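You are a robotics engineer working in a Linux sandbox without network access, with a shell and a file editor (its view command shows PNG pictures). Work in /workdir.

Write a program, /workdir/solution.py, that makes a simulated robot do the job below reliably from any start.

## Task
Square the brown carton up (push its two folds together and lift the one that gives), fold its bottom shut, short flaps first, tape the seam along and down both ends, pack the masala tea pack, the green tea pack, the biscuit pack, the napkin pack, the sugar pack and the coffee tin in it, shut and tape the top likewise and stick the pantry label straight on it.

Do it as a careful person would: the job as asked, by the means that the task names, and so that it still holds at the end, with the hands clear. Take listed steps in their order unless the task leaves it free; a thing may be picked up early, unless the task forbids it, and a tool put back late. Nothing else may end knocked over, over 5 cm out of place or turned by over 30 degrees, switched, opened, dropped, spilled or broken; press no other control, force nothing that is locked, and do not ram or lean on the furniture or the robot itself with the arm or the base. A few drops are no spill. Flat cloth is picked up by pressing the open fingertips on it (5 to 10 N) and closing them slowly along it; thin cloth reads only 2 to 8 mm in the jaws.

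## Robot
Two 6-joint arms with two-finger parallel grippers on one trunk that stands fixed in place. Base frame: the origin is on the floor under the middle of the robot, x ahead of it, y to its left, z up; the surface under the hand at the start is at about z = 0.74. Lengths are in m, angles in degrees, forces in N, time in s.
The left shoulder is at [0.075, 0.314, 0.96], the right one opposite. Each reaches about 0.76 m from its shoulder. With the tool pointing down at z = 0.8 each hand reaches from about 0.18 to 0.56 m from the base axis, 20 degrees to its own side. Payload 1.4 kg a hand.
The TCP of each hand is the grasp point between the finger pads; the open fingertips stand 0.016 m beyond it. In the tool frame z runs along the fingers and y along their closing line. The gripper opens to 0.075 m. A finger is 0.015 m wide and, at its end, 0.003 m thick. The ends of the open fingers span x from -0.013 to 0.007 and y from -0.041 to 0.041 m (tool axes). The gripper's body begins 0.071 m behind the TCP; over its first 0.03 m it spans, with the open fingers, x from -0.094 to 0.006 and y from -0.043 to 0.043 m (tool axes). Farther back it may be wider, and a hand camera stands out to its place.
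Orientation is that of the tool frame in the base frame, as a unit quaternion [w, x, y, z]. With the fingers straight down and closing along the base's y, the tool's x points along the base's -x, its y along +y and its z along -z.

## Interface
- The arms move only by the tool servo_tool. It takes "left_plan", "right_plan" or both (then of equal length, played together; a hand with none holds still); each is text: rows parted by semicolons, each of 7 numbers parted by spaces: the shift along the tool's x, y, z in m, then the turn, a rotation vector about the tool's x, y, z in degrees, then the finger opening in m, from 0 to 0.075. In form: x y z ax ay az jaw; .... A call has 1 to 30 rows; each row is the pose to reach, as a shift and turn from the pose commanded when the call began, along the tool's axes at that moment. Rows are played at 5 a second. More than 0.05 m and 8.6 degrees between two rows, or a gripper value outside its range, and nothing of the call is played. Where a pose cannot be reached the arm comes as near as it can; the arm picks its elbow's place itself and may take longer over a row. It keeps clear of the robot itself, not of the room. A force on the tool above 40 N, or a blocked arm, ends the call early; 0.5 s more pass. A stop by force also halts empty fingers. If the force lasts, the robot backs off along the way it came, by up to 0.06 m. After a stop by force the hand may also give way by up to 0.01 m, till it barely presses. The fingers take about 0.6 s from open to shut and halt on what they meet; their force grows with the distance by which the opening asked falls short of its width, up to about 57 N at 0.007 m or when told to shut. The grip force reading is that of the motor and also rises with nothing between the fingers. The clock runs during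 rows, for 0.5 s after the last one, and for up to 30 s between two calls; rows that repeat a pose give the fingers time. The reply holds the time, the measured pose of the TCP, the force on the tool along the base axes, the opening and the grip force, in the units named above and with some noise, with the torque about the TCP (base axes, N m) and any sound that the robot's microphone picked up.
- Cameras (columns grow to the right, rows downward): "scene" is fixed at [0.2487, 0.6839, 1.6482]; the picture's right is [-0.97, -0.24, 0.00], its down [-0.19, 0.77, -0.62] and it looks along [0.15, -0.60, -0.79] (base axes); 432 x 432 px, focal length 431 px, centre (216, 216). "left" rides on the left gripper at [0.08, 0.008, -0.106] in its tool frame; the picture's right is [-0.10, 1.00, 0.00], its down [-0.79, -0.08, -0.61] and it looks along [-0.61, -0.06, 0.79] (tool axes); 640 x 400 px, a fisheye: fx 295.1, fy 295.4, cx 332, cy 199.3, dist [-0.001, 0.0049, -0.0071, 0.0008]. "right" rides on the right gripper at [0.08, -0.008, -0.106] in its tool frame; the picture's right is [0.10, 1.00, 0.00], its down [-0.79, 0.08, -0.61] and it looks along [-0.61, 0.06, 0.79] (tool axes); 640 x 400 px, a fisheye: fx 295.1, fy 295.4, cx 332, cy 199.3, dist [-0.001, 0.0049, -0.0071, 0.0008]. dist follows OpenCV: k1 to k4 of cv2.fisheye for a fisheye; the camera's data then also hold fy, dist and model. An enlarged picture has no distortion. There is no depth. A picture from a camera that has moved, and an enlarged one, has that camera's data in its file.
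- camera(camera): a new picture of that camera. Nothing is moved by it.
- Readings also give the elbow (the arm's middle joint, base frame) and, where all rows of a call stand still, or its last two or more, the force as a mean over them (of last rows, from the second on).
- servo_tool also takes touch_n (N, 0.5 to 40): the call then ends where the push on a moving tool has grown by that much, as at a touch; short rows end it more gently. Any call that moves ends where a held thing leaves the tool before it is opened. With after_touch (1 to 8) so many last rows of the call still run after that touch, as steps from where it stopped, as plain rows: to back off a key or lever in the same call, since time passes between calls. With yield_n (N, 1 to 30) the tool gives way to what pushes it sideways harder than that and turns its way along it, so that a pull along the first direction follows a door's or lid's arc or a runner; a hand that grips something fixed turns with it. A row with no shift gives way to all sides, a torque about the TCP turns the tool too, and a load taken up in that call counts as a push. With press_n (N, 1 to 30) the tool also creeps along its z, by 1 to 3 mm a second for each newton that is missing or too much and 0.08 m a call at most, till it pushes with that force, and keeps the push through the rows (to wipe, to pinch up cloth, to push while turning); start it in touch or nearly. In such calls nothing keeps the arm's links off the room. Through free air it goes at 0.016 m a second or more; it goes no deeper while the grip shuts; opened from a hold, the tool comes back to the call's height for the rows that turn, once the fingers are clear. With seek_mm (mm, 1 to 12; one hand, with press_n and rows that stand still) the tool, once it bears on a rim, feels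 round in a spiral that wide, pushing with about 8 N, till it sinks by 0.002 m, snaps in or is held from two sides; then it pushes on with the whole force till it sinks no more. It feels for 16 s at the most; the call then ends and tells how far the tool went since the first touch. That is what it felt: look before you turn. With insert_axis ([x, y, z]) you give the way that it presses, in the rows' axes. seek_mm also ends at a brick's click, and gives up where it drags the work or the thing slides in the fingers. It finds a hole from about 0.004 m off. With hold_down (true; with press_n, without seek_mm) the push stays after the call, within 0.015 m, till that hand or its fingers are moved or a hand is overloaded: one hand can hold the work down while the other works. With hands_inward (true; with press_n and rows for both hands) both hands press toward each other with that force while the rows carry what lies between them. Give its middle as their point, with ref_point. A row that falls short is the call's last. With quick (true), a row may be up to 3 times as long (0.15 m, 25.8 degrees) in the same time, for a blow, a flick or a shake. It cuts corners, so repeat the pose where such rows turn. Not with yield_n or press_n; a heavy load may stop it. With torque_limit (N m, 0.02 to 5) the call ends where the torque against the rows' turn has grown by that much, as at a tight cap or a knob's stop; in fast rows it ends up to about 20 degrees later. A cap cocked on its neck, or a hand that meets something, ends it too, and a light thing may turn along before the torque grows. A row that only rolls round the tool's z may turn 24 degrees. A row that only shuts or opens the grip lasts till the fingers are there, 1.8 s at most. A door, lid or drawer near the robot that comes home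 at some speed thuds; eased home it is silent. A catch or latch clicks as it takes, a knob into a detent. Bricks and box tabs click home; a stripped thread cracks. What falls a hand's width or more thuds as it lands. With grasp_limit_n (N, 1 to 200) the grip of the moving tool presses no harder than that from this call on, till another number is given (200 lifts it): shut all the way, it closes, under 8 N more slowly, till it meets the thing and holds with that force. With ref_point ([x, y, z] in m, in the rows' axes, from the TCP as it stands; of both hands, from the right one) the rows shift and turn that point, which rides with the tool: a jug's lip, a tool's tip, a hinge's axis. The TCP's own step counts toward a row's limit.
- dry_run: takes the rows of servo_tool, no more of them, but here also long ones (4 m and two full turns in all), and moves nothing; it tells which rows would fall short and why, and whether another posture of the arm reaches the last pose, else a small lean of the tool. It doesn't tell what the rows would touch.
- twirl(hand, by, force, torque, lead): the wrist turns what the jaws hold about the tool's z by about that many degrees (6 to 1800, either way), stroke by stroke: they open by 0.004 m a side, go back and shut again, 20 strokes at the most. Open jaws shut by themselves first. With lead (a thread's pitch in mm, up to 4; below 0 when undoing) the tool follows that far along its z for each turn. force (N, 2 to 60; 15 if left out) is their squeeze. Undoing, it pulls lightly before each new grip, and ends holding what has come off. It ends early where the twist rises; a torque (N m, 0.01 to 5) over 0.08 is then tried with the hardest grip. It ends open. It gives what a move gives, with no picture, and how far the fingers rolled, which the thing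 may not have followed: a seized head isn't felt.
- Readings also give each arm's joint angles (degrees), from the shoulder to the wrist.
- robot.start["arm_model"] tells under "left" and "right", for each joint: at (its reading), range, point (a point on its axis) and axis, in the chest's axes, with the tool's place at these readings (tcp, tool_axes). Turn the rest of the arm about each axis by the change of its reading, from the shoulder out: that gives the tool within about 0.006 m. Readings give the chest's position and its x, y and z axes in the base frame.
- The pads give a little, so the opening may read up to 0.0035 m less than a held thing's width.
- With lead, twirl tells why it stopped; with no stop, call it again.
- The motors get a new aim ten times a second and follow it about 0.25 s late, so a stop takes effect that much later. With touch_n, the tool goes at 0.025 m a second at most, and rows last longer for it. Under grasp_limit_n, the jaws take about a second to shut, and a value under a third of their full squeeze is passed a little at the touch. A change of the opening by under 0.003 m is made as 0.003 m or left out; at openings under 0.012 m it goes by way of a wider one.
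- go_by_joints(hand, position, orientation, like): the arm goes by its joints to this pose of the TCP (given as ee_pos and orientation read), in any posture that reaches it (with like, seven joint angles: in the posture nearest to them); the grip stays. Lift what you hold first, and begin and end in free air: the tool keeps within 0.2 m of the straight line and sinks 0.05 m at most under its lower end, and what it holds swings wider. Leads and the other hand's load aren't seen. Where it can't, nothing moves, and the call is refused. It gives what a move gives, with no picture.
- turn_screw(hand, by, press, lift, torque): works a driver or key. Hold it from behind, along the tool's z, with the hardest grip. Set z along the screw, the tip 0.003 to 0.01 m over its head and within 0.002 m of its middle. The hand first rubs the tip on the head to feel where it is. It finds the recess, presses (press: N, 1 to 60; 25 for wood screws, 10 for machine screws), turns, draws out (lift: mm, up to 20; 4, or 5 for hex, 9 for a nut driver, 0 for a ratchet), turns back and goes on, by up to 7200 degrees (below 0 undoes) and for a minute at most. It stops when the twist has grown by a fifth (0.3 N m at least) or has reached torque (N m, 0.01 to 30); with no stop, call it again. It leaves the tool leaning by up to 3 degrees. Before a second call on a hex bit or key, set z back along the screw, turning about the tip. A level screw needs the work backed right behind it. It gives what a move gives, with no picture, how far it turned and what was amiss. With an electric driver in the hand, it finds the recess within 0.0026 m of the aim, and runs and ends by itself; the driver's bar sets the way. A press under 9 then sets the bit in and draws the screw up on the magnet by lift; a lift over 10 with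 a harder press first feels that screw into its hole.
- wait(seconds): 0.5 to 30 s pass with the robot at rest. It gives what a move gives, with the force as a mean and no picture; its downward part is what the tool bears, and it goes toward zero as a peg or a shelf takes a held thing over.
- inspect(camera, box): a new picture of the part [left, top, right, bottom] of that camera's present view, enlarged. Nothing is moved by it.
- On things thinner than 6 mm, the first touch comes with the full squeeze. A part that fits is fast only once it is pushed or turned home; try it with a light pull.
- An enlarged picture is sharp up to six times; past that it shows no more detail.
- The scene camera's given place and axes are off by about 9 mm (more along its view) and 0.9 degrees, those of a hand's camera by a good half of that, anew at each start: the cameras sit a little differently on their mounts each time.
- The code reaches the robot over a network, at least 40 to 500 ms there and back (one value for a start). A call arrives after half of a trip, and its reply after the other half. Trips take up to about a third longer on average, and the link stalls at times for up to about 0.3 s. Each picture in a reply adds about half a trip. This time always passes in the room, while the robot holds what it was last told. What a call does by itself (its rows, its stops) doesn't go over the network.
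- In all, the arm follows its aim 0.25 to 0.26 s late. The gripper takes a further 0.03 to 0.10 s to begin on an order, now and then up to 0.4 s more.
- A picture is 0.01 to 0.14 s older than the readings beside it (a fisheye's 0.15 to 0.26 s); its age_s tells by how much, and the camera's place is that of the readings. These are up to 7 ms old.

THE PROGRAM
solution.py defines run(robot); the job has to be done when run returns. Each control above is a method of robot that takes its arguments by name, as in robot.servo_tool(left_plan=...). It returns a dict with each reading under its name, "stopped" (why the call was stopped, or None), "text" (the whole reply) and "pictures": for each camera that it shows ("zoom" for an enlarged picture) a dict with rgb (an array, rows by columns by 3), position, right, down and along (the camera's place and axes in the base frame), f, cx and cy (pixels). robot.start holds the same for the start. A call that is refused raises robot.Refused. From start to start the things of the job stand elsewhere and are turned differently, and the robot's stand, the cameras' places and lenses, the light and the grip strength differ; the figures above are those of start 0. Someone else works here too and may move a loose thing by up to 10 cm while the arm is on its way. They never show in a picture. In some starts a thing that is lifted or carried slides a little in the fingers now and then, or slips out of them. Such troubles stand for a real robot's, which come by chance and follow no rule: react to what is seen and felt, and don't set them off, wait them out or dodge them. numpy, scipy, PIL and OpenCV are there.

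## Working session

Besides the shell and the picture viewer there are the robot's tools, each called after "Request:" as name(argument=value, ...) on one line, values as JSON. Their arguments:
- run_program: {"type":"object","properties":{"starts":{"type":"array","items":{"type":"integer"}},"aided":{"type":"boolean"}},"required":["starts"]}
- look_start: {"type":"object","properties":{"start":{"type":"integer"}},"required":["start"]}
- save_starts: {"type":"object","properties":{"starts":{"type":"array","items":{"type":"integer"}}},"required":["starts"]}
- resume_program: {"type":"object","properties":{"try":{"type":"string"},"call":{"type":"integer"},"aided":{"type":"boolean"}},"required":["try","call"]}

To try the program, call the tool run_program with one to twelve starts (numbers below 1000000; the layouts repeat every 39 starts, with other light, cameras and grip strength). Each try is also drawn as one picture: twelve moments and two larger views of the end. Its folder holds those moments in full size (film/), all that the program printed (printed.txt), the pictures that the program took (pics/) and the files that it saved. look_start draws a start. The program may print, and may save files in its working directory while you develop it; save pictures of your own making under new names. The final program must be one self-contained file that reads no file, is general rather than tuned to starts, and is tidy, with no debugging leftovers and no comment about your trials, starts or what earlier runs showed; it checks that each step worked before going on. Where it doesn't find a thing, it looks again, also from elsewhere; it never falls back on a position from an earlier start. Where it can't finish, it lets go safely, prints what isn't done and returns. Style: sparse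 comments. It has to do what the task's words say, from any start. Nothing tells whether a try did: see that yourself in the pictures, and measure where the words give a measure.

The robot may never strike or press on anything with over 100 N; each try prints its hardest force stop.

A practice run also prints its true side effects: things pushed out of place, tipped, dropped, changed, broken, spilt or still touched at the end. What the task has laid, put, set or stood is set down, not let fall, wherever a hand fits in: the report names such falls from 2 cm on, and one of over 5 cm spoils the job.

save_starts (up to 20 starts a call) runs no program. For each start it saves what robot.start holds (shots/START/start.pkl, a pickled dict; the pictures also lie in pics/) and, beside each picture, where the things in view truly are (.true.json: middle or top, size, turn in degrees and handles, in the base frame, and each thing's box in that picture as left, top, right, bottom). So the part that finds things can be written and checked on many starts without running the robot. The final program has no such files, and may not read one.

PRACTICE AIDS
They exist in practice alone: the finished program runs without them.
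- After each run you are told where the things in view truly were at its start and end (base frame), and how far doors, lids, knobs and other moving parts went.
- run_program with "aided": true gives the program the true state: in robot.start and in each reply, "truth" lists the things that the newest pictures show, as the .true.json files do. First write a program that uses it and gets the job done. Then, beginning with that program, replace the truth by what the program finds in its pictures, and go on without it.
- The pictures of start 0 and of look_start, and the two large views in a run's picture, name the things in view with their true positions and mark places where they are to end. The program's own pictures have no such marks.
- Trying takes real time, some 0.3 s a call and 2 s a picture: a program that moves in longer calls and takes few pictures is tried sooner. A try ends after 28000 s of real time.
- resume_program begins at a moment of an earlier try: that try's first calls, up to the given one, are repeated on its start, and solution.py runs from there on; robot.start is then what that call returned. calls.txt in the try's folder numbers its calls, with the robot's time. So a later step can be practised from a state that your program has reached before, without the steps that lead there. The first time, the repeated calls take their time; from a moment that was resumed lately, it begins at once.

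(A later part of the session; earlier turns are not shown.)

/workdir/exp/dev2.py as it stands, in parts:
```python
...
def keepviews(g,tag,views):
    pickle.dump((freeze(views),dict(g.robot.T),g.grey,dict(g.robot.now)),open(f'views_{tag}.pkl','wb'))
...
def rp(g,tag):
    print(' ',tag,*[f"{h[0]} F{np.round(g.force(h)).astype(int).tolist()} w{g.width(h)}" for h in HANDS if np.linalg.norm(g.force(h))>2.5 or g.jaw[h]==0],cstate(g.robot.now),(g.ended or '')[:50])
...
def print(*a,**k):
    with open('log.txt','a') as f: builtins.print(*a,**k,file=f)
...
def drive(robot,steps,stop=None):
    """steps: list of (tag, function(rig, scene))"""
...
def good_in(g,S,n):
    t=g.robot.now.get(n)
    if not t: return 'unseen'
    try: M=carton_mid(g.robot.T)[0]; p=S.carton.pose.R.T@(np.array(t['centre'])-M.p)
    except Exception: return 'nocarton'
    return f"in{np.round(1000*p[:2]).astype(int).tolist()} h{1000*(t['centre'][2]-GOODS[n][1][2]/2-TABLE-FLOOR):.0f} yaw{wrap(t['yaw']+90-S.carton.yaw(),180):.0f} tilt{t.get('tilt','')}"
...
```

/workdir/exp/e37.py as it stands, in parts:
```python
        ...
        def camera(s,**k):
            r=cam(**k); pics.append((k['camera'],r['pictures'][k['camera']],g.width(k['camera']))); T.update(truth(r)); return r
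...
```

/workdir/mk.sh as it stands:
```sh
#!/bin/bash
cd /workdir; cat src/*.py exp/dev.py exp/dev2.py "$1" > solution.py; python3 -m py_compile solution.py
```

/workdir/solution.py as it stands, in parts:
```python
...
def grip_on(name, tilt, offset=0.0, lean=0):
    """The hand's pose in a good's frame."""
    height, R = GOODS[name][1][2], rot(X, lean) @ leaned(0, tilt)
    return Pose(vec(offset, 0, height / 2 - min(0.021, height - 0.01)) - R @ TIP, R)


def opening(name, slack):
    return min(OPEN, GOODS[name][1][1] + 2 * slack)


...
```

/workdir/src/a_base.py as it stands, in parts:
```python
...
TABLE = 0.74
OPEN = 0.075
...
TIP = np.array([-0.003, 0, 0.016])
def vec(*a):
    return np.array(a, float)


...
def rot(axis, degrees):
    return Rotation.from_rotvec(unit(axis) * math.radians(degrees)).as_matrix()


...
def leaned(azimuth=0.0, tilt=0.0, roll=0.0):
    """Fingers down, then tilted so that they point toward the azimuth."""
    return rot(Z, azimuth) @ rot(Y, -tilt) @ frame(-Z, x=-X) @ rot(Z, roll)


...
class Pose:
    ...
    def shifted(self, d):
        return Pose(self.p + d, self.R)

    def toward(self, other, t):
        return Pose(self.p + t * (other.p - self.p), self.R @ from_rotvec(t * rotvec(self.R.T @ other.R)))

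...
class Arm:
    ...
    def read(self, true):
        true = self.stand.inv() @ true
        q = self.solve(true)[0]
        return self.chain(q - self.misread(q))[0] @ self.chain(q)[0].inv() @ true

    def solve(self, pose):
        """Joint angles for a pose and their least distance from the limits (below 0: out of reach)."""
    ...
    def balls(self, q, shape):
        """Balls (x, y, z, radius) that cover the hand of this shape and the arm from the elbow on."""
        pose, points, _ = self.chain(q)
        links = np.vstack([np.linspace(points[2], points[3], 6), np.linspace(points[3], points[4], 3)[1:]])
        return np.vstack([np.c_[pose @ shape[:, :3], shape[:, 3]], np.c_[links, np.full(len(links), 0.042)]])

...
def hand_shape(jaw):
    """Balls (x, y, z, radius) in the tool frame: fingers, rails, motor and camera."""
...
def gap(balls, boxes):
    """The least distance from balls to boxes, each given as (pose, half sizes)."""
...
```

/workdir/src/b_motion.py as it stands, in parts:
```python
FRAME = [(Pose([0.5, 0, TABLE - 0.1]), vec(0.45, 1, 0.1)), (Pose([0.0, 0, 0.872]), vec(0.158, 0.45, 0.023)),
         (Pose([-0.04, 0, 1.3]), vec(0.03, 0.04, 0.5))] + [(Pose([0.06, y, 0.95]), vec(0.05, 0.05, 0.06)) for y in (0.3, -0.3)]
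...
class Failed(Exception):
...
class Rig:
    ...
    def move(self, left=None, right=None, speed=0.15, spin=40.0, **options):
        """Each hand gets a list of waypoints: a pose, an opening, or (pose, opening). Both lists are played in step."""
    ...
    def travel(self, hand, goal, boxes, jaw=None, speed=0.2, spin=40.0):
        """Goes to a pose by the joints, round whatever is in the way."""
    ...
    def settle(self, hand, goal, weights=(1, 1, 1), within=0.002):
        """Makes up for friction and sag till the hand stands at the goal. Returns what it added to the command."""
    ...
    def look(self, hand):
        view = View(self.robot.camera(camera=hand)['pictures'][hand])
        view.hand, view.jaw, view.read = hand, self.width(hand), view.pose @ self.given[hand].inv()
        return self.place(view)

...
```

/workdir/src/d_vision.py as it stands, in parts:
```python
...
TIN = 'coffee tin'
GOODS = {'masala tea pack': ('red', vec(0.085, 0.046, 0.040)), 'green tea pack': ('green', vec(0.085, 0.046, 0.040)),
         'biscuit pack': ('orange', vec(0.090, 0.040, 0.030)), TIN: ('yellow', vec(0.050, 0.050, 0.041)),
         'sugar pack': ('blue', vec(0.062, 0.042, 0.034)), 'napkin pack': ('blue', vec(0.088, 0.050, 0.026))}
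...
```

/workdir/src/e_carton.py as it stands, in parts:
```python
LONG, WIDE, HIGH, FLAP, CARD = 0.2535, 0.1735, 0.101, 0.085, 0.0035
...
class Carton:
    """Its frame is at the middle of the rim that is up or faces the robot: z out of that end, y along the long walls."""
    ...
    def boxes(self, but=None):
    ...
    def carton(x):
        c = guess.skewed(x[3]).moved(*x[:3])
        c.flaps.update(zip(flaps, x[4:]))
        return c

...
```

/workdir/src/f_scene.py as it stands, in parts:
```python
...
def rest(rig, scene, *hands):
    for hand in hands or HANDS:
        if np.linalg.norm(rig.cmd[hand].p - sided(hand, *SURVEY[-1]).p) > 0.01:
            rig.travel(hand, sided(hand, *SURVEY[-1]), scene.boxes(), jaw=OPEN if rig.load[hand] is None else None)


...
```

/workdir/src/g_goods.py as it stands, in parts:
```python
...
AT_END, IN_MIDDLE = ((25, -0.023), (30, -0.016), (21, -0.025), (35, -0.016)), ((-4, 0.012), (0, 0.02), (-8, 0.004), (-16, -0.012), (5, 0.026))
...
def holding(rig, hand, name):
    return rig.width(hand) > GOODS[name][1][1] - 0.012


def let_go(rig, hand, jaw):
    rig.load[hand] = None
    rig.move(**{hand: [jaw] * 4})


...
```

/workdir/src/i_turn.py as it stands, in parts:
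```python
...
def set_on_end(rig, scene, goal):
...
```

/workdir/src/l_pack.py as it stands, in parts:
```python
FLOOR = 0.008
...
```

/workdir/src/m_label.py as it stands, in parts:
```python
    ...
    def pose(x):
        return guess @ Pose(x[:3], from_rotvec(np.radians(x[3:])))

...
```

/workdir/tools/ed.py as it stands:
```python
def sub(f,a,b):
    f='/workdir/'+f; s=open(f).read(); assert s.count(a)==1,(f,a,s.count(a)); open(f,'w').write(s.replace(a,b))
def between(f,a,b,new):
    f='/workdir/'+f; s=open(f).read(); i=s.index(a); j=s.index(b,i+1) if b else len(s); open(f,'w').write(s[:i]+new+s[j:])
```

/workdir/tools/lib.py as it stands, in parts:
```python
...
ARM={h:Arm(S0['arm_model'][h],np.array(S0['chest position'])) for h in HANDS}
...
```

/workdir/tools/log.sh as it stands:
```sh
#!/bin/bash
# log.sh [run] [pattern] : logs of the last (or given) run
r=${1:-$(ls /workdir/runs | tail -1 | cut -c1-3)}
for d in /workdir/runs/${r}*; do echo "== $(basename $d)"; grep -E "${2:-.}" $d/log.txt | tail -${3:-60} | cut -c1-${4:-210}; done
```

```bash
cd /workdir; cat > tools/t_slot.py <<'E'
exec(open('tools/lib.py').read())
arm=ARM['left']
def cart(x,y,yaw): return Carton(Pose([x,y,TABLE+HIGH+.002],rot(Z,yaw)),shut=True)
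def good(c,name,x,y,under=0): return (c.pose@Pose(vec(x,y,.008+under+GOODS[name][1][2]/2-c.depth),rot(Z,-90)),GOODS[name][1]/2)
def clr(pose,boxes,jaw,skip=18):
    q,r=arm.solve(pose); b=arm.balls(q,hand_shape(jaw)); return (round(1000*min(gap(b[skip:],boxes),gap(b[18:],FRAME))) if r>4 else -99)
CS=[cart(.33,0,0),cart(.37,0,0),cart(.35,.02,7),cart(.35,-.02,-7)]
M,G,B,N,S='masala tea pack','green tea pack','biscuit pack','napkin pack','sugar pack'
def table(name,x,y,ways,others,under=0):
    for tilt,off in ways:
        o=[]
        for c in CS:
            at=good(c,name,x,y,under)[0]@grip_on(name,tilt,off)
            o.append((min(clr(at.shifted(u*Z),c.boxes(),opening(name,.004),0) for u in (0,.03,.06)),clr(at,[good(c,*a) for a in others],opening(name,.004),0)))
        print(name[:3],x,y,tilt,off,o)
W=[(25,-.023),(30,-.016),(21,-.025),(35,-.016),(28,-.02),(30,-.023)]
table(M,.015,-.08,W,[])
table(G,-.015,-.08,W[:2],[(M,.062,-.08)])
T=[(M,.062,-.08),(G,-.062,-.08)]
table(B,0,-.078,W,T)
table(N,0,-.078,W,T,.03)
T+=[(B,0,-.078),(N,0,-.078,.03)]
W=[(t,o) for t in (5,0,-5,-10) for o in (0,.01)]
for y in (.016,.026): table(S,.02,y,W,T)
T+=[(S,.062,.02)]
for y in (.012,.022): table(TIN,-.012,y,[(t,0) for t in (5,0,-5,-10)],T)
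print('spread')
for y,tilts,oth in ((-.075,(25,30,35,40,45),[]),(.016,(5,0,-5,-10),T[:4]),(.026,(5,0,-5,-10),T[:4])):
  for t in tilts:
    o=[]
    for c in CS:
        R=c.pose.R@rot(Z,-90)@leaned(0,t)
        ps=[(Pose(c.pose@vec(x,y,.008+h-c.depth)-R@TIP,R),j) for x,h,j in ((-.02,.015,0),(-.02,.05,0),(0,.015,.064))]
        o.append(([clr(p,c.boxes(),j,0) for p,j in ps],min(clr(p,[good(c,*a) for a in oth],j,0) for p,j in ps)))
    print(y,t,o)
E
python3 tools/t_slot.py
```

```text
mas 0.015 -0.08 25 -0.023 [(9, 56), (9, 56), (9, 56), (9, 56)]
mas 0.015 -0.08 30 -0.016 [(11, 54), (11, 54), (11, 54), (11, 54)]
mas 0.015 -0.08 21 -0.025 [(4, 58), (4, 58), (4, 58), (4, 58)]
mas 0.015 -0.08 35 -0.016 [(17, 52), (17, 52), (17, 52), (17, 52)]
mas 0.015 -0.08 28 -0.02 [(11, 55), (11, 55), (11, 55), (11, 55)]
mas 0.015 -0.08 30 -0.023 [(16, 54), (16, 54), (16, 54), (16, 54)]
gre -0.015 -0.08 25 -0.023 [(9, 20), (9, 20), (9, 20), (9, 20)]
gre -0.015 -0.08 30 -0.016 [(11, 19), (11, 19), (11, 19), (11, 19)]
bis 0 -0.078 25 -0.023 [(11, 9), (11, 9), (11, 9), (11, 9)]
bis 0 -0.078 30 -0.016 [(13, 7), (13, 7), (13, 7), (13, 7)]
bis 0 -0.078 21 -0.025 [(6, 9), (6, 9), (6, 9), (6, 9)]
bis 0 -0.078 35 -0.016 [(15, 8), (15, 8), (15, 8), (15, 8)]
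bis 0 -0.078 28 -0.02 [(13, 8), (13, 8), (13, 8), (13, 8)]
bis 0 -0.078 30 -0.023 [(14, 9), (14, 9), (14, 9), (14, 9)]
nap 0 -0.078 25 -0.023 [(11, 7), (11, 7), (11, 7), (11, 7)]
nap 0 -0.078 30 -0.016 [(13, 7), (13, 7), (13, 7), (13, 7)]
nap 0 -0.078 21 -0.025 [(6, 7), (6, 7), (6, 7), (6, 7)]
nap 0 -0.078 35 -0.016 [(15, 7), (15, 7), (15, 7), (15, 7)]
nap 0 -0.078 28 -0.02 [(13, 7), (13, 7), (13, 7), (13, 7)]
nap 0 -0.078 30 -0.023 [(14, 7), (14, 7), (14, 7), (14, 7)]
sug 0.02 0.016 5 0 [(-13, 11), (-13, 11), (-13, 11), (-13, 11)]
sug 0.02 0.016 5 0.01 [(-3, 1), (-3, 1), (-3, 1), (-3, 1)]
sug 0.02 0.016 0 0 [(-1, 8), (-1, 8), (-1, 8), (-1, 8)]
sug 0.02 0.016 0 0.01 [(9, -2), (9, -2), (9, -2), (9, -2)]
sug 0.02 0.016 -5 0 [(11, 3), (11, 3), (11, 3), (11, 3)]
sug 0.02 0.016 -5 0.01 [(15, -5), (15, -5), (15, -5), (15, -5)]
sug 0.02 0.016 -10 0 [(15, -3), (15, -3), (15, -3), (15, -3)]
sug 0.02 0.016 -10 0.01 [(15, -8), (15, -8), (15, -8), (15, -8)]
sug 0.02 0.026 5 0 [(-23, 15), (-23, 15), (-23, 15), (-23, 15)]
sug 0.02 0.026 5 0.01 [(-13, 11), (-13, 11), (-13, 11), (-13, 11)]
sug 0.02 0.026 0 0 [(-11, 9), (-11, 9), (-11, 9), (-11, 9)]
sug 0.02 0.026 0 0.01 [(-1, 8), (-1, 8), (-1, 8), (-1, 8)]
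sug 0.02 0.026 -5 0 [(1, 3), (1, 3), (1, 3), (1, 3)]
sug 0.02 0.026 -5 0.01 [(11, 3), (11, 3), (11, 3), (11, 3)]
sug 0.02 0.026 -10 0 [(14, -3), (14, -3), (14, -3), (14, -3)]
sug 0.02 0.026 -10 0.01 [(15, -3), (15, -3), (15, -3), (15, -3)]
cof -0.012 0.012 5 0 [(-9, 9), (-9, 9), (-9, 9), (-9, 9)]
cof -0.012 0.012 0 0 [(3, 4), (3, 4), (3, 4), (3, 4)]
cof -0.012 0.012 -5 0 [(15, 1), (15, 1), (15, 1), (15, 1)]
cof -0.012 0.012 -10 0 [(20, -2), (20, -2), (20, -2), (20, -2)]
cof -0.012 0.022 5 0 [(-19, 18), (-19, 18), (-19, 18), (-19, 18)]
cof -0.012 0.022 0 0 [(-7, 14), (-7, 14), (-7, 14), (-7, 14)]
cof -0.012 0.022 -5 0 [(5, 10), (5, 10), (5, 10), (5, 10)]
cof -0.012 0.022 -10 0 [(18, 4), (18, 4), (18, 4), (18, 4)]
spread
-0.075 25 [([-2, -2, -2], 52), ([-2, -2, -2], 52), ([-2, -2, -2], 52), ([-2, -2, -2], 52)]
-0.075 30 [([0, 0, 0], 50), ([0, 0, 0], 50), ([0, 0, 0], 50), ([0, 0, 0], 50)]
-0.075 35 [([10, 10, 10], 48), ([10, 10, 10], 48), ([10, 10, 10], 48), ([10, 10, 10], 48)]
-0.075 40 [([15, 15, 20], 45), ([15, 15, 20], 45), ([15, 15, 20], 45), ([15, 15, 20], 45)]
-0.075 45 [([13, 15, 19], 35), ([13, 15, 19], 35), ([13, 15, 19], 35), ([13, 15, 19], 35)]
0.016 5 [([-13, -13, -13], 11), ([-13, -13, -13], 11), ([-13, -13, -13], 11), ([-13, -13, -13], 11)]
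0.016 0 [([-1, 0, -1], 8), ([-1, 0, -1], 8), ([-1, 0, -1], 8), ([-1, 0, -1], 8)]
0.016 -5 [([11, 13, 11], 5), ([11, 13, 11], 5), ([11, 13, 11], 5), ([11, 13, 11], 5)]
0.016 -10 [([15, 15, 24], -1), ([15, 15, 24], -1), ([15, 15, 24], -1), ([15, 15, 24], -1)]
0.026 5 [([-23, -23, -23], 17), ([-23, -23, -23], 17), ([-23, -23, -23], 17), ([-23, -23, -23], 17)]
0.026 0 [([-11, -10, -11], 10), ([-11, -10, -11], 10), ([-11, -10, -11], 10), ([-11, -10, -11], 10)]
0.026 -5 [([1, 4, 1], 5), ([1, 4, 1], 5), ([1, 4, 1], 5), ([1, 4, 1], 5)]
0.026 -10 [([14, 15, 14], -1), ([14, 15, 14], -1), ([14, 15, 14], -1), ([14, 15, 14], -1)]
```

```bash
cd /workdir; python3 - <<'E'
exec(open('tools/ed.py').read())
between('src/l_pack.py','FLOOR = 0.008','def restage','''FLOOR = 0.008
# Two rows of three, which leave the left end free for its flap: x, y, the slide to the right, and the tilt and
# opening of the fingers that then push the good to its wall, so that the third of a row fits into the lane between.
SLOTS = {'masala tea pack': (0.026, -0.066, 0.018, (40, 0.058)), 'green tea pack': (-0.026, -0.066, 0.018, (40, 0.058)),
         'biscuit pack': (0, -0.066, 0.016, None), 'napkin pack': (0.026, 0.026, 0.016, (-6, 0.064)),
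         'sugar pack': (-0.026, 0.012, 0.006, (-6, 0.064)), TIN: (-0.003, 0.008, 0, None)}


def in_carton(carton, x, y, height):
    """A frame at this height over the carton's floor, leaning so that a hand on it stays nearer the middle."""
    return carton.pose @ Pose(vec(x, y, FLOOR + height - carton.depth), rot(Z, -90) @ rot(X, -240 * x))


def lower_into(rig, over, at, dodges):
    """Goes down from one pose to the other, a little aside if something is met. Returns the trim that got it there."""
    trim = rig.settle('left', over)
    for dodge in dodges:
        rig.move(left=[over.shifted(trim + dodge), at.shifted(trim + dodge)], speed=0.05)
        rp(rig,f'low {(rig.pose("left").p-at.p).round(3)}')
        if rig.pose('left').p[2] < at.p[2] + 0.008:
            return trim + dodge
    return None


def push_aside(rig, scene, name):
    """The shut fingers go down beside a good and open in the middle of the carton."""
    x, y, slide, (tilt, jaw) = SLOTS[name]
    height, across = GOODS[name][1][2], scene.carton.pose.R[:, 0]

    def fingers(x, height):
        return in_carton(scene.carton, x, np.clip(y - slide, -0.075, 0.008), height) @ Pose(0 * Z, leaned(0, tilt)) @ Pose(-TIP)

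    over = fingers(-0.75 * x, height + 0.016)
    rig.move(left=[(over, 0.0), over], speed=0.08)
    trim = lower_into(rig, over, fingers(-0.75 * x, 0.4 * height), [k * x * across for k in (0, -0.25, 0.25)])
    if trim is not None:
        middle = fingers(SLOTS[TIN][0] * (y > 0), 0.4 * height).shifted(trim * (1, 1, 1))
        rig.move(left=[middle, (middle, jaw / 3), (middle, 2 * jaw / 3), jaw, jaw], speed=0.04); rp(rig,f'spread {(rig.pose("left").p-middle.p+trim).round(3)} {good_in(rig,scene,name)}')
        rig.move(left=[jaw - 0.015, middle.shifted(0.045 * Z)], speed=0.08)


def stow(rig, scene, name, grip):
    """Takes a good down the middle of the carton and sets it in its slot. False if it slipped out on the way."""
    x, y, slide, aside = SLOTS[name]
    (across, along, _), middle = scene.carton.pose.R.T, GOODS[name][1][2] / 2
    at = in_carton(scene.carton, x, y, middle + 0.002) @ grip
    over = at.shifted(0.046 * Z)
    entry = in_carton(scene.carton, 0, y + 0.006 * (y < 0), middle) @ grip
    entry.p[2] = scene.carton.pose.p[2] + 0.05
    rig.travel('left', entry, scene.boxes(name), speed=0.12, spin=30)
    if not holding(rig, 'left', name):
        return False
    rig.move(left=[over.shifted(0.012 * Z - 0.2 * x * across), over], speed=0.08)
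    trim = lower_into(rig, over, at, [0 * Z, 0.007 * along, 0.007 * across, -0.007 * across, 0.014 * along])
    if trim is None:
        raise Failed(f'there is no room for the {name} in the carton')
    trim = trim - slide * along
    rig.move(left=[at.shifted(trim + 0.002 * Z), at.shifted(trim - 0.005 * Z)], speed=0.04); rp(rig,f'set {(rig.pose("left").p-at.p).round(3)} {good_in(rig,scene,name)}')
    held = holding(rig, 'left', name)
    let_go(rig, 'left', opening(name, 0.004))
    rig.move(left=over.shifted(trim + 0.006 * along), speed=0.08)
    if aside:
        push_aside(rig, scene, name)
    rig.move(left=[entry, OPEN], speed=0.08)
    scene.goods[name] = Pose(in_carton(scene.carton, math.copysign(0.06, x) if aside else x, y - slide, middle).p, scene.carton.pose.R @ rot(Z, -90))
    keepviews(rig,'in_'+name[:3],([rig.look('left')],scene))
    return held


''')
between('src/g_goods.py','AT_END, IN_MIDDLE','def twins','''AT_END = ((30, -0.023), (35, -0.016), (26, -0.024), (30, -0.016))
PACKING = {'masala tea pack': AT_END, 'green tea pack': AT_END, 'biscuit pack': AT_END,
           'napkin pack': ((-5, 0.017), (0, 0.026), (-10, 0.006), (3, 0.03)),
           'sugar pack': ((-5, 0.003), (0, 0.012), (-10, -0.004), (4, 0.016)), TIN: ((-6, 0), (-10, 0), (-2, 0.002))}


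''')
E
cat > exp/pk.py <<'E'
exec(open('/workdir/exp/full.py').read().split('def run')[0])
def run(robot):
    drive(robot,STAGES,stop='packed')
E
cat > exp/pk.py <<'E'
def stands(g,S): set_on_end(g,S,S.bench)
def finish(g,S):
    rest(g,S); g.robot.camera(camera='scene')
STAGES=[('room',make_room),('square',square_up),('stands',stands),('flaps',fold_bottom),('strip1',tape_end),('half',half_turn),('strip2',tape_end),('upright',turn_upright),('packed',pack),('top',fold_top),('strip3',tape_end),('half2',half_turn),('strip4',tape_end),('gun',return_gun),('label',stick_label),('end',finish)]
def run(robot):
    drive(robot,STAGES,stop='packed')
E
./mk.sh exp/pk.py; grep upright runs/095_start*/marks.txt | cut -d' ' -f1-2
```

```text
runs/095_start10/marks.txt:upright 471
runs/095_start18/marks.txt:upright 490
runs/095_start25/marks.txt:upright 564
runs/095_start30/marks.txt:upright 601
runs/095_start5/marks.txt:upright 584
runs/095_start7/marks.txt:upright 472
```

Request:
resume_program(try="095_start18", call=490, aided=true)

```text
start 18: the program ran to its end; ended at 1323 s after 117 calls; force stops 0; side effects: st napkins is still touched; st carton back top is still touched; picture: runs/096_start18/film.png
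truly, at the start (base frame, m): brown carton middle [0.341, -0.059, 0.742], turned -81.0 degrees; masala tea pack middle [0.209, 0.14, 0.76], turned 151.0 degrees; brown carton inside top [0.297, -0.065, 0.828], turned -81.0 degrees; green tea pack middle [0.517, 0.365, 0.76], turned 35.0 degrees; biscuit pack middle [0.452, 0.156, 0.755], turned -87.0 degrees; napkin pack middle [0.355, 0.223, 0.753], turned -99.0 degrees; sugar pack middle [0.528, 0.186, 0.757], turned 99.0 degrees; coffee tin middle [0.407, 0.392, 0.76], turned -115.0 degrees; pantry label middle [0.567, -0.218, 0.815], turned -118.0 degrees; brown carton left wall middle [0.335, -0.019, 0.749], turned to 2.0 degrees (shut 90.0, open 0.0); brown carton front bottom flap middle [0.249, -0.073, 0.742], turned to 0.0 degrees (shut 90.0, open 0.0); brown carton left bottom flap middle [0.246, -0.033, 0.749], turned to 0.0 degrees (shut 90.0, open 0.0); brown carton back wall middle [0.367, -0.226, 0.752], turned to 178.0 degrees (shut 90.0, open 0.0); brown carton front top flap middle [0.434, -0.044, 0.742], turned to 0.0 degrees (shut 90.0, open 0.0); brown carton back bottom flap middle [0.274, -0.241, 0.752], turned to 0.0 degrees (shut 90.0, open 0.0); brown carton left top flap middle [0.424, -0.005, 0.749], turned to 0.0 degrees (shut 90.0, open 0.0)
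truly, at the end (base frame, m): brown carton middle [0.319, 0.042, 0.794], turned 69.0 degrees; napkin pack middle [0.4, 0.018, 0.789], turned 89.0 degrees; sugar pack middle [0.528, 0.186, 0.757], turned 99.0 degrees; coffee tin middle [0.407, 0.392, 0.76], turned -115.0 degrees; pantry label middle [0.567, -0.218, 0.815], turned -118.0 degrees; brown carton back bottom flap middle [0.44, -0.007, 0.742], turned to 90.0 degrees (shut 90.0, open 0.0); brown carton back wall middle [0.481, -0.023, 0.792], turned to 89.6 degrees (shut 90.0, open 0.0); brown carton right bottom flap middle [0.43, 0.088, 0.746], turned to 89.8 degrees (shut 90.0, open 0.0); brown carton front top flap middle [0.32, 0.041, 0.888], turned to -0.6 degrees (shut 90.0, open 0.0); brown carton back top flap middle [0.484, -0.024, 0.886], turned to -3.8 degrees (shut 90.0, open 0.0); brown carton right wall middle [0.446, 0.128, 0.793], turned to 90.4 degrees (shut 90.0, open 0.0); brown carton left wall middle [0.354, -0.109, 0.793], turned to 90.4 degrees (shut 90.0, open 0.0); brown carton right top flap middle [0.447, 0.128, 0.883], turned to -0.9 degrees (shut 90.0, open 0.0); brown carton left top flap middle [0.355, -0.108, 0.883], turned to 0.8 degrees (shut 90.0, open 0.0); red tape gun middle [0.37, -0.45, 0.769], turned 42.0 degrees; label feeder middle [0.59, -0.23, 0.777], turned -118.0 degrees
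truly, parts that move: brown carton left wall turns from 90 (shut) to 0 (open) degrees: 2 at the start, 2 to 135 on the way, 90.4 at the end; brown carton front bottom flap turns from 90 (shut) to 0 (open) degrees: 0 at the start, -2.1 to 90.3 on the way, 90.1 at the end; brown carton left bottom flap turns from 90 (shut) to 0 (open) degrees: 0 at the start, 0 to 150.1 on the way, 89.8 at the end; brown carton back wall turns from 90 (shut) to 0 (open) degrees: 178 at the start, 45 to 178 on the way, 89.6 at the end; brown carton front top flap turns from 90 (shut) to 0 (open) degrees: 0 at the start, -0.6 to 3.1 on the way, -0.6 at the end; brown carton back bottom flap turns from 90 (shut) to 0 (open) degrees: 0 at the start, -12.5 to 90.4 on the way, 90 at the end; brown carton left top flap turns from 90 (shut) to 0 (open) degrees: 0 at the start, 0 to 3.5 on the way, 0.8 at the end; brown carton back top flap turns from 90 (shut) to 0 (open) degrees: 0 at the start, -10.8 to 2.5 on the way, -3.8 at the end
FAILED packed Failed('there is no room for the napkin pack in the carton')
```

```bash
cd /workdir; tools/log.sh 096 . 60 200
```

```text
== 096_start18
resume (np.float64(0.00020000000000000573), '095_start18', 'upright')
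t1092 c493 see_good mas True err [-6, -3] -0.5 
t1100 c497 pick mas left (-20, 0.0, 0) True w 0.0451 inhand [-9, 0, 13] believed [-2, 0, 16] 
t1109 c503 put mas True [0.25, 0.22, 0.76] err [-5, -5] -1.0 
t1116 c506 see_good mas True err [-6, -5] -2.4 
t1125 c511 pick mas left (30, -0.023, 0) True w 0.0451 inhand [-20, 5, 23] believed [-23, 0, 25] 
  low [ 0.003 -0.002  0.003] l F[0, 0, 0] w0.0451 M [0.345, -0.005, 0.792] rv [127, -1, 127] th 90 bb=90 fb=90 lb=90 
  set [ 0.    -0.018 -0.001] in[29, -77] h2 yaw2 tilt6 l F[-2, 2, 3] w0.0451 M [0.345, -0.005, 0.792] rv [127, -1, 127] th 90 bb=90 fb=90 lb=90 
  low [-0.    -0.001  0.005] l F[0, -1, 2] w0.0 M [0.348, -0.007, 0.792] rv [-127, -1, -127] th 90 bb=90 fb=90 lb=90 
  spread [-0.003 -0.001  0.005] in[47, -78] h-1 yaw-10 tilt0 M [0.351, -0.009, 0.792] rv [-126, -2, -126] th 90 bb=90 fb=90 lb=90 
t1153 c526 stow mas True mas in[46, -77] h-1 yaw-10 tilt0 
t1161 c530 see_carton q0.92 at [0.346, -0.008, 0.792] yaw 0.7 err [-5, 1, 1] -1.3 skew 0.0/-0.4 [0, 0, 0, 0] lb=90 
t1168 c533 see_good gre True err [-2, -3] 1.1 
t1177 c538 pick gre left (30, -0.023, 0) True w 0.0455 inhand [-27, 2, 27] believed [-24, 0, 25] 
  low [ 0.001 -0.004  0.005] l F[1, 0, 1] w0.0455 M [0.35, -0.007, 0.792] rv [-126, -2, -126] th 90 bb=90 lb=90 
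  set [-0.001 -0.02   0.   ] in[-23, -79] h2 yaw0 tilt6 l F[-1, 3, 2] w0.0455 M [0.35, -0.007, 0.793] rv [-126, -2, -126] th 90 bb=90 lb=90 
  low [ 0.01  -0.011  0.028] l F[-2, 3, 8] w0.0007 M [0.352, -0.018, 0.793] rv [-127, 0, -127] th 90 bb=90 lb=90 
  low [ 0.011 -0.012  0.028] l F[-5, 4, 10] w0.0007 M [0.357, -0.024, 0.793] rv [-127, 0, -127] th 90 bb=90 lb=90 
  low [-0.006  0.001  0.002] l F[0, 0, 1] w0.0007 M [0.357, -0.024, 0.793] rv [-127, 0, -127] th 90 bb=90 lb=90 
  spread [-0.004  0.002 -0.002] in[-48, -82] h-1 yaw21 tilt0 M [0.351, -0.027, 0.792] rv [127, 0, 127] th 90 bb=90 lb=90 
t1210 c554 stow gre True mas in[52, -79] h-1 yaw-15 tilt0 | gre in[-48, -77] h-1 yaw21 tilt0 
t1218 c558 see_carton q0.92 at [0.346, -0.017, 0.792] yaw -1.7 err [-5, 3, 1] -1.3 skew 0.0/-0.4 [0, 0, 0, 0] lb=90 
t1225 c561 see_good bis True err [-2, -4] -0.4 
t1233 c566 pick bis left (0, 0.0, 0) True w 0.0385 inhand [-7, -3, 9] believed [-4, 0, 8] 
t1240 c571 put bis True [0.45, 0.24, 0.755] err [-5, -3] -1.0 
t1247 c573 see_good bis True err [-1, -15] 5.0 
t1255 c578 pick bis left (30, -0.023, 0) True w 0.0385 inhand [-14, 5, 15] believed [-26, 0, 21] 
  low [0.002 0.003 0.   ] l F[-1, 0, 1] w0.0385 M [0.349, -0.011, 0.793] rv [127, -2, 127] th 90 bb=90 fb=90 lb=90 rb=90 
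  set [-0.    -0.011 -0.001] in[4, -65] h5 yaw1 tilt13 l F[-3, 3, 3] w0.0385 M [0.35, -0.011, 0.793] rv [127, -2, 127] th 90 bb=90 fb=90 lb=90 rb=90 
t1274 c587 stow bis True mas in[56, -75] h-1 yaw-8 tilt0 | gre in[-50, -76] h-1 yaw19 tilt0 | bis in[5, -68] h-1 yaw2 tilt0 
t1282 c591 see_carton q0.91 at [0.346, -0.008, 0.792] yaw -1.7 err [-5, 2, 1] -0.8 skew 0.0/-0.4 [0, 0, 0, 0] rb=90 
t1290 c594 see_good nap True err [-3, -6] -0.8 
t1298 c598 pick nap left (-10, 0.006, 0) True w 0.0437 inhand [5, 7, 15] believed [1, 0, 14] 
  low [ 0.017 -0.015  0.026] l F[1, -1, 5] w0.0437 M [0.382, 0.004, 0.794] rv [120, -15, 119] th 90 bb=90 bt=-2 lb=90 rb=90 
  low [ 0.019 -0.012  0.024] l F[1, 0, 3] w0.0437 M [0.382, 0.004, 0.795] rv [121, -15, 119] th 90 bb=90 bt=-4 lb=90 rb=90 
  low [ 0.023 -0.016  0.026] l F[0, 2, 4] w0.0437 M [0.4, 0.009, 0.796] rv [118, -22, 114] th 90 bb=90 lb=90 rb=90 
  low [ 0.017 -0.015  0.024] l F[0, 2, 4] w0.0437 M [0.399, 0.01, 0.794] rv [116, -22, 115] th 90 bb=90 bt=-4 lb=90 rb=90 
  low [ 0.018 -0.006  0.025] l F[-3, 4, 4] w0.0437 M [0.4, 0.01, 0.794] rv [116, -22, 115] th 90 bb=90 bt=-4 lb=90 rb=90 
[('pack', 'if stow(rig, scene, name, grip):'), ('w', 'r=f(*a,**k); s=say(r,*a,**k)'), ('stow', "raise Failed(f'there is no room for the {name} in the carton")] Failed('there is no room for the napkin 
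```

```bash
cd /workdir; python3 - <<'E'
exec(open('tools/ed.py').read())
between('src/l_pack.py','FLOOR = 0.008','def restage','''FLOOR, INSIDE = 0.008, 0.085
# Two rows of three; the first two of a row are pushed to the long walls. Each is let down at x, y and slid to the right.
SLOTS = {'masala tea pack': (0.022, -0.066, 0.018), 'green tea pack': (-0.022, -0.066, 0.018), 'biscuit pack': (0, -0.066, 0.018),
         'napkin pack': (0.022, 0.04, 0.012), 'sugar pack': (-0.022, 0.022, 0.006), TIN: (-0.003, 0.02, 0.003)}


def in_carton(carton, x, y, height, lean=0.0):
    return carton.pose @ Pose(vec(x, y, FLOOR + height - carton.depth), rot(Z, -90) @ rot(X, -lean))


def lower_into(rig, over, at, dodges):
    """Goes down from one pose to the other, a little aside if something is met. Returns the trim that got it there."""
    trim = rig.settle('left', over)
    for dodge in dodges:
        for t in (0.42, 0.7, 1):
            rig.move(left=over.toward(at, t).shifted(trim + dodge), speed=0.05)
            if rig.ended or rig.pose('left').p[2] > over.toward(at, t).p[2] + 0.009:
                break
        else:
            rp(rig,f'low {(rig.pose("left").p-at.p).round(3)}')
            return trim + dodge
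        rp(rig,f'BLOCKED {t} {(rig.pose("left").p-over.toward(at,t).p).round(3)}')
        rig.move(left=[over.shifted(trim + dodge), over.shifted(trim)], speed=0.08)
    return None


def push_aside(rig, scene, name):
    """The shut fingertips go down beside a good and push it to its wall."""
    x, y, slide = SLOTS[name]
    (_, width, height), s = GOODS[name][1], math.copysign(1, x)

    def fingers(x, height, lean):
        tip = in_carton(scene.carton, s * x, np.clip(y - slide, -0.078, 0.023), height, s * lean)
        return tip @ Pose(0 * Z, leaned(0, 38 if y < 0 else -9)) @ Pose(-TIP)

    over = fingers(-0.02, height + 0.016, 0)
    rig.move(left=[(over, 0.0), over], speed=0.08)
    trim = lower_into(rig, over, fingers(-0.02, 0.4 * height, 0), [k * scene.carton.pose.R[:, 0] for k in (0, -0.006 * s, 0.006 * s)])
    if trim is not None:
        stroke = [fingers(-0.005, 0.4 * height, 11), fingers(INSIDE - width + 0.004, 0.4 * height, 16)]
        rig.move(left=[p.shifted(trim) for p in stroke], speed=0.04); rp(rig,f'pushed {(rig.pose("left").p-stroke[1].p).round(3)} {good_in(rig,scene,name)}')
        rig.move(left=[fingers(0.015, 0.5 * height, 10).shifted(trim), fingers(0, height + 0.016, 0)], speed=0.08)


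def stow(rig, scene, name, grip):
    """Takes a good down the middle of the carton and sets it in its slot. False if it slipped out on the way."""
    x, y, slide = SLOTS[name]
    (across, along, _), (_, width, height) = scene.carton.pose.R.T, GOODS[name][1]
    at = in_carton(scene.carton, x, y, height / 2 + 0.002, 240 * x) @ grip
    over = at.shifted(0.046 * Z)
    entry = in_carton(scene.carton, 0, y + 0.006 * (y < 0), height / 2) @ grip
    entry.p[2] = scene.carton.pose.p[2] + 0.05
    rig.travel('left', entry, scene.boxes(name), speed=0.12, spin=30)
    if not holding(rig, 'left', name):
        return False
    rig.move(left=[over.shifted(0.012 * Z - 0.2 * x * across), over], speed=0.08)
    trim = lower_into(rig, over, at, [0 * Z, 0.008 * along, 0.008 * across, -0.008 * across, 0.016 * along])
    if trim is None:
        raise Failed(f'there is no room for the {name} in the carton')
    trim = trim - slide * along
    rig.move(left=[at.shifted(trim + 0.002 * Z), at.shifted(trim - 0.004 * Z)], speed=0.04); rp(rig,f'set {(rig.pose("left").p-at.p).round(3)} {good_in(rig,scene,name)}')
    held = holding(rig, 'left', name)
    let_go(rig, 'left', opening(name, 0.004))
    rig.move(left=over.shifted(trim + 0.006 * along * (y < 0)), speed=0.08)
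    if abs(x) > 0.01:
        push_aside(rig, scene, name)
        x = math.copysign(INSIDE - width / 2, x)
    rig.move(left=[entry, OPEN], speed=0.08)
    scene.goods[name] = in_carton(scene.carton, x, y - slide, height / 2)
    keepviews(rig,'in_'+name[:3],([rig.look('left')],scene))
    return held


''')
between('src/g_goods.py',"           'napkin pack': ((-5",'def twins','''           'napkin pack': ((-10, 0.016), (-6, 0.024), (-12, 0.012)), 'sugar pack': ((-9, 0), (-5, 0.007), (-12, 0)),
           TIN: ((-9, 0), (-6, 0.002), (-12, 0))}


''')
E
cat > tools/t_slot2.py <<'E'
exec(open('tools/t_slot.py').read().split('def table')[0])
for name in SLOTS:
    x,y,slide=SLOTS[name]; _,w,h=GOODS[name][1]; s=math.copysign(1,x)
    for way in PACKING[name]:
        print(name[:3],way,[[min(clr((in_carton(c,x,yy,h/2+u,240*x)@grip_on(name,*way)),c.boxes(),opening(name,.004),0) for u in (0,.03,.05)) for yy in (y,y-slide)] for c in CS])
    if abs(x)>.01:
        for tilt in ((34,38,42) if y<0 else (-7,-9,-11)):
            f=lambda c,x,hh,lean: in_carton(c,s*x,np.clip(y-slide,-.078,.023),hh,s*lean)@Pose(0*Z,leaned(0,tilt))@Pose(-TIP)
            print('   push',tilt,[[clr(p,c.boxes(),0.,0) for p in (f(c,-.02,h+.016,0),f(c,-.02,.4*h,0),f(c,-.005,.4*h,11),f(c,INSIDE-w-.003,.4*h,16))] for c in CS])
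E
python3 tools/t_slot2.py
```

```text
mas (30, -0.023) [[2, 2], [2, 2], [2, 2], [2, 2]]
mas (35, -0.016) [[2, 2], [2, 2], [2, 2], [2, 2]]
mas (26, -0.024) [[2, 2], [2, 2], [2, 2], [2, 2]]
mas (30, -0.016) [[2, 2], [2, 2], [2, 2], [2, 2]]
   push 34 [[5, 5, 5, -39], [5, 5, 5, -39], [5, 5, 5, -39], [5, 5, 5, -39]]
   push 38 [[13, 13, 13, -40], [13, 13, 13, -40], [13, 13, 13, -40], [13, 13, 13, -40]]
   push 42 [[15, 15, 17, -38], [15, 15, 17, -38], [15, 15, 17, -38], [15, 15, 17, -38]]
gre (30, -0.023) [[2, 2], [2, 2], [2, 2], [2, 2]]
gre (35, -0.016) [[2, 2], [2, 2], [2, 2], [2, 2]]
gre (26, -0.024) [[2, 2], [2, 2], [2, 2], [2, 2]]
gre (30, -0.016) [[2, 2], [2, 2], [2, 2], [2, 2]]
   push 34 [[5, 5, 5, -39], [5, 5, 5, -39], [5, 5, 5, -39], [5, 5, 5, -39]]
   push 38 [[13, 13, 12, -40], [13, 13, 11, -40], [13, 13, 12, -40], [13, 13, 11, -40]]
   push 42 [[15, 15, 8, -38], [15, 15, 7, -38], [15, 15, 8, -38], [15, 15, 7, -38]]
bis (30, -0.023) [[2, 14], [2, 14], [2, 14], [2, 14]]
bis (35, -0.016) [[3, 17], [3, 17], [3, 17], [3, 17]]
bis (26, -0.024) [[6, 8], [6, 8], [6, 8], [6, 8]]
bis (30, -0.016) [[9, 7], [9, 7], [9, 7], [9, 7]]
nap (-10, 0.016) [[4, 4], [4, -99], [4, 4], [4, 4]]
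nap (-6, 0.024) [[4, 4], [4, 4], [4, 4], [4, 4]]
nap (-12, 0.012) [[4, 4], [4, -99], [4, 4], [4, -99]]
   push -7 [[10, 9, 9, -38], [10, 9, 9, -99], [10, 9, 9, -38], [10, 9, 9, -99]]
   push -9 [[15, 14, 14, -37], [15, 14, 14, -99], [15, 14, 14, -37], [15, 14, 14, -99]]
   push -11 [[15, 15, 15, -99], [15, 15, 15, -99], [15, 15, 15, -36], [15, 15, 15, -99]]
sug (-9, 0) [[5, 5], [5, 5], [5, 5], [5, 5]]
sug (-5, 0.007) [[5, 5], [5, 5], [5, 5], [5, 5]]
sug (-12, 0) [[5, 5], [5, 5], [5, 5], [5, 5]]
   push -7 [[15, 15, 15, -39], [15, 15, 15, -39], [15, 15, 15, -39], [15, 15, 15, -39]]
   push -9 [[15, 15, 15, -41], [15, 15, 15, -41], [15, 15, 15, -41], [15, 15, 15, -41]]
   push -11 [[15, 15, 15, -44], [15, 15, 15, -44], [15, 15, 15, -44], [15, 15, 15, -44]]
cof (-9, 0) [[17, 20], [17, 20], [17, 20], [17, 20]]
cof (-6, 0.002) [[11, 14], [11, 14], [11, 14], [11, 14]]
cof (-12, 0) [[25, 22], [25, 22], [25, 22], [25, 22]]
```

```bash
cd /workdir; sed -i 's/rot(Z, -90) @ rot(X, -lean))/rot(Z, -90) @ rot(X, lean))/' src/l_pack.py; python3 tools/t_slot2.py; grep -n "stowage\|bench" src/h_square.py
```

```text
mas (30, -0.023) [[2, 14], [2, 14], [2, 14], [2, 14]]
mas (35, -0.016) [[3, 17], [3, 17], [3, 17], [3, 17]]
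mas (26, -0.024) [[6, 8], [6, 8], [6, 8], [6, 8]]
mas (30, -0.016) [[9, 7], [9, 7], [9, 7], [9, 7]]
   push 34 [[5, 5, 5, 5], [5, 5, 5, 5], [5, 5, 5, 5], [5, 5, 5, 5]]
   push 38 [[13, 13, 4, 13], [13, 13, 4, 13], [13, 13, 5, 13], [13, 13, 4, 13]]
   push 42 [[15, 15, 0, 20], [15, 15, -1, 20], [15, 15, 0, 20], [15, 15, -1, 20]]
gre (30, -0.023) [[2, 14], [2, 14], [2, 14], [2, 14]]
gre (35, -0.016) [[3, 17], [3, 17], [3, 17], [3, 17]]
gre (26, -0.024) [[6, 8], [6, 8], [6, 8], [6, 8]]
gre (30, -0.016) [[9, 7], [9, 7], [9, 7], [9, 7]]
   push 34 [[5, 5, 5, 5], [5, 5, 5, 5], [5, 5, 5, 5], [5, 5, 5, 5]]
   push 38 [[13, 13, 6, 13], [13, 13, 6, 13], [13, 13, 6, 13], [13, 13, 6, 13]]
   push 42 [[15, 15, 7, 20], [15, 15, 7, 20], [15, 15, 7, 20], [15, 15, 7, 20]]
bis (30, -0.023) [[2, 14], [2, 14], [2, 14], [2, 14]]
bis (35, -0.016) [[3, 17], [3, 17], [3, 17], [3, 17]]
bis (26, -0.024) [[6, 8], [6, 8], [6, 8], [6, 8]]
bis (30, -0.016) [[9, 7], [9, 7], [9, 7], [9, 7]]
nap (-10, 0.016) [[15, 15], [15, 15], [15, 15], [15, 15]]
nap (-6, 0.024) [[13, 16], [13, 16], [13, 16], [13, 16]]
nap (-12, 0.012) [[15, 15], [15, 15], [15, 15], [15, 15]]
   push -7 [[10, 9, 4, 9], [10, 9, 4, 9], [10, 9, 4, 9], [10, 9, 4, 9]]
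   push -9 [[15, 14, 5, 14], [15, 14, 5, 14], [15, 14, 5, 14], [15, 14, 5, 14]]
   push -11 [[15, 15, 5, 19], [15, 15, 5, 19], [15, 15, 5, 19], [15, 15, 5, 19]]
sug (-9, 0) [[15, 19], [15, 19], [15, 19], [15, 19]]
sug (-5, 0.007) [[12, 18], [12, 18], [12, 18], [12, 18]]
sug (-12, 0) [[19, 19], [19, 19], [19, 19], [19, 19]]
   push -7 [[15, 15, 5, 16], [15, 15, 5, 16], [15, 15, 5, 16], [15, 15, 5, 16]]
   push -9 [[15, 15, 5, 17], [15, 15, 5, 17], [15, 15, 5, 17], [15, 15, 5, 17]]
   push -11 [[15, 15, 5, 16], [15, 15, 5, 16], [15, 15, 5, 16], [15, 15, 5, 16]]
cof (-9, 0) [[17, 20], [17, 20], [17, 20], [17, 20]]
cof (-6, 0.002) [[11, 14], [11, 14], [11, 14], [11, 14]]
cof (-12, 0) [[25, 22], [25, 22], [25, 22], [25, 22]]
123:    square, scene.bench, scene.stowage = plan_stations(scene)
125:             (flat((0.4, scene.bench.p[1], 0), TABLE), vec(0.12, 0.15, 0)), (scene.stowage, vec(0.1, 0.175, 0))]
126:    zones += [(scene.bench @ flat((0, 0, yaw), 0), vec(0.07, 0.16, 0)) for yaw in (0, 45, 90, 135)]
127:    later = [(scene.stowage.shifted(0.093 * Z), vec(0.09, 0.13, 0.093))]
```

```bash
cd /workdir; python3 - <<'E'
exec(open('tools/ed.py').read())
sub('src/l_pack.py',"(0.022, -0.066, 0.018), 'green tea pack': (-0.022, -0.066, 0.018), 'biscuit pack': (0, -0.066, 0.018)","(0.022, -0.074, 0.011), 'green tea pack': (-0.022, -0.074, 0.011), 'biscuit pack': (0, -0.074, 0.011)")
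sub('src/l_pack.py',"fingers(-0.005, 0.4 * height, 11)","fingers(-0.002, 0.4 * height, 6)")
sub('src/l_pack.py',"fingers(0.015, 0.5 * height, 10)","fingers(0.015, 0.5 * height, 7)")
sub('src/l_pack.py',"38 if y < 0","40 if y < 0")
sub('src/l_pack.py',"y + 0.006 * (y < 0), height","y + 0.004 * (y < 0), height")
sub('src/g_goods.py',"AT_END = ((30, -0.023), (35, -0.016), (26, -0.024), (30, -0.016))","AT_END = ((30, -0.022), (35, -0.015), (26, -0.024), (30, -0.017))")
E
./mk.sh exp/pk.py
```

```text
(no output)
```

Request:
resume_program(try="095_start18", call=490, aided=true)

```text
start 18: the program ran to its end; ended at 1447 s after 205 calls; force stops 0; side effects: st coffee is still touched; picture: runs/097_start18/film.png
truly, at the start (base frame, m): brown carton middle [0.341, -0.059, 0.742], turned -81.0 degrees; masala tea pack middle [0.209, 0.14, 0.76], turned 151.0 degrees; brown carton inside top [0.297, -0.065, 0.828], turned -81.0 degrees; green tea pack middle [0.517, 0.365, 0.76], turned 35.0 degrees; biscuit pack middle [0.452, 0.156, 0.755], turned -87.0 degrees; napkin pack middle [0.355, 0.223, 0.753], turned -99.0 degrees; sugar pack middle [0.528, 0.186, 0.757], turned 99.0 degrees; coffee tin middle [0.407, 0.392, 0.76], turned -115.0 degrees; pantry label middle [0.567, -0.218, 0.815], turned -118.0 degrees; brown carton left wall middle [0.335, -0.019, 0.749], turned to 2.0 degrees (shut 90.0, open 0.0); brown carton front bottom flap middle [0.249, -0.073, 0.742], turned to 0.0 degrees (shut 90.0, open 0.0); brown carton left bottom flap middle [0.246, -0.033, 0.749], turned to 0.0 degrees (shut 90.0, open 0.0); brown carton back wall middle [0.367, -0.226, 0.752], turned to 178.0 degrees (shut 90.0, open 0.0); brown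 carton front top flap middle [0.434, -0.044, 0.742], turned to 0.0 degrees (shut 90.0, open 0.0); brown carton back bottom flap middle [0.274, -0.241, 0.752], turned to 0.0 degrees (shut 90.0, open 0.0); brown carton left top flap middle [0.424, -0.005, 0.749], turned to 0.0 degrees (shut 90.0, open 0.0)
truly, at the end (base frame, m): brown carton middle [0.278, -0.001, 0.792], turned 83.0 degrees; masala tea pack middle [0.408, -0.099, 0.767], turned -107.0 degrees; sugar pack middle [0.346, 0.014, 0.763], turned -94.0 degrees; coffee tin middle [0.368, 0.009, 0.822], turned 126.0 degrees; pantry label middle [0.567, -0.218, 0.815], turned -118.0 degrees; brown carton back wall middle [0.45, -0.024, 0.792], turned to 89.6 degrees (shut 90.0, open 0.0); brown carton right bottom flap middle [0.374, 0.07, 0.745], turned to 89.7 degrees (shut 90.0, open 0.0); brown carton back top flap middle [0.45, -0.024, 0.886], turned to 0.6 degrees (shut 90.0, open 0.0); brown carton front top flap middle [0.279, -0.001, 0.886], turned to 1.1 degrees (shut 90.0, open 0.0); brown carton right wall middle [0.38, 0.113, 0.792], turned to 90.4 degrees (shut 90.0, open 0.0); brown carton right top flap middle [0.38, 0.113, 0.882], turned to 0.0 degrees (shut 90.0, open 0.0); brown carton left wall middle [0.348, -0.138, 0.792], turned to 90.4 degrees (shut 90.0, open 0.0); brown carton left top flap middle [0.348, -0.14, 0.882], turned to -1.4 degrees (shut 90.0, open 0.0); red tape gun middle [0.37, -0.45, 0.769], turned 42.0 degrees; label feeder middle [0.59, -0.23, 0.777], turned -118.0 degrees; leaflet middle [0.72, 0.14, 0.873], turned -89.0 degrees
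truly, parts that move: brown carton left wall turns from 90 (shut) to 0 (open) degrees: 2 at the start, 2 to 90.4 on the way, 90.4 at the end; brown carton front bottom flap turns from 90 (shut) to 0 (open) degrees: 0 at the start, 0 to 90.2 on the way, 90.1 at the end; brown carton left bottom flap turns from 90 (shut) to 0 (open) degrees: 0 at the start, 0 to 90 on the way, 89.8 at the end; brown carton back wall turns from 90 (shut) to 0 (open) degrees: 178 at the start, 89.6 to 178 on the way, 89.6 at the end; brown carton front top flap turns from 90 (shut) to 0 (open) degrees: 0 at the start, 0 to 1.1 on the way, 1.1 at the end; brown carton back bottom flap turns from 90 (shut) to 0 (open) degrees: 0 at the start, 0 to 90.1 on the way, 90 at the end; brown carton left top flap turns from 90 (shut) to 0 (open) degrees: 0 at the start, -5.6 to 0.8 on the way, -1.4 at the end; brown carton right top flap turns from 90 (shut) to 0 (open) degrees: 0 at the start, 0 to 0 on the way, 0 at the end
FAILED packed Failed('there is no room for the coffee tin in the carton')
```

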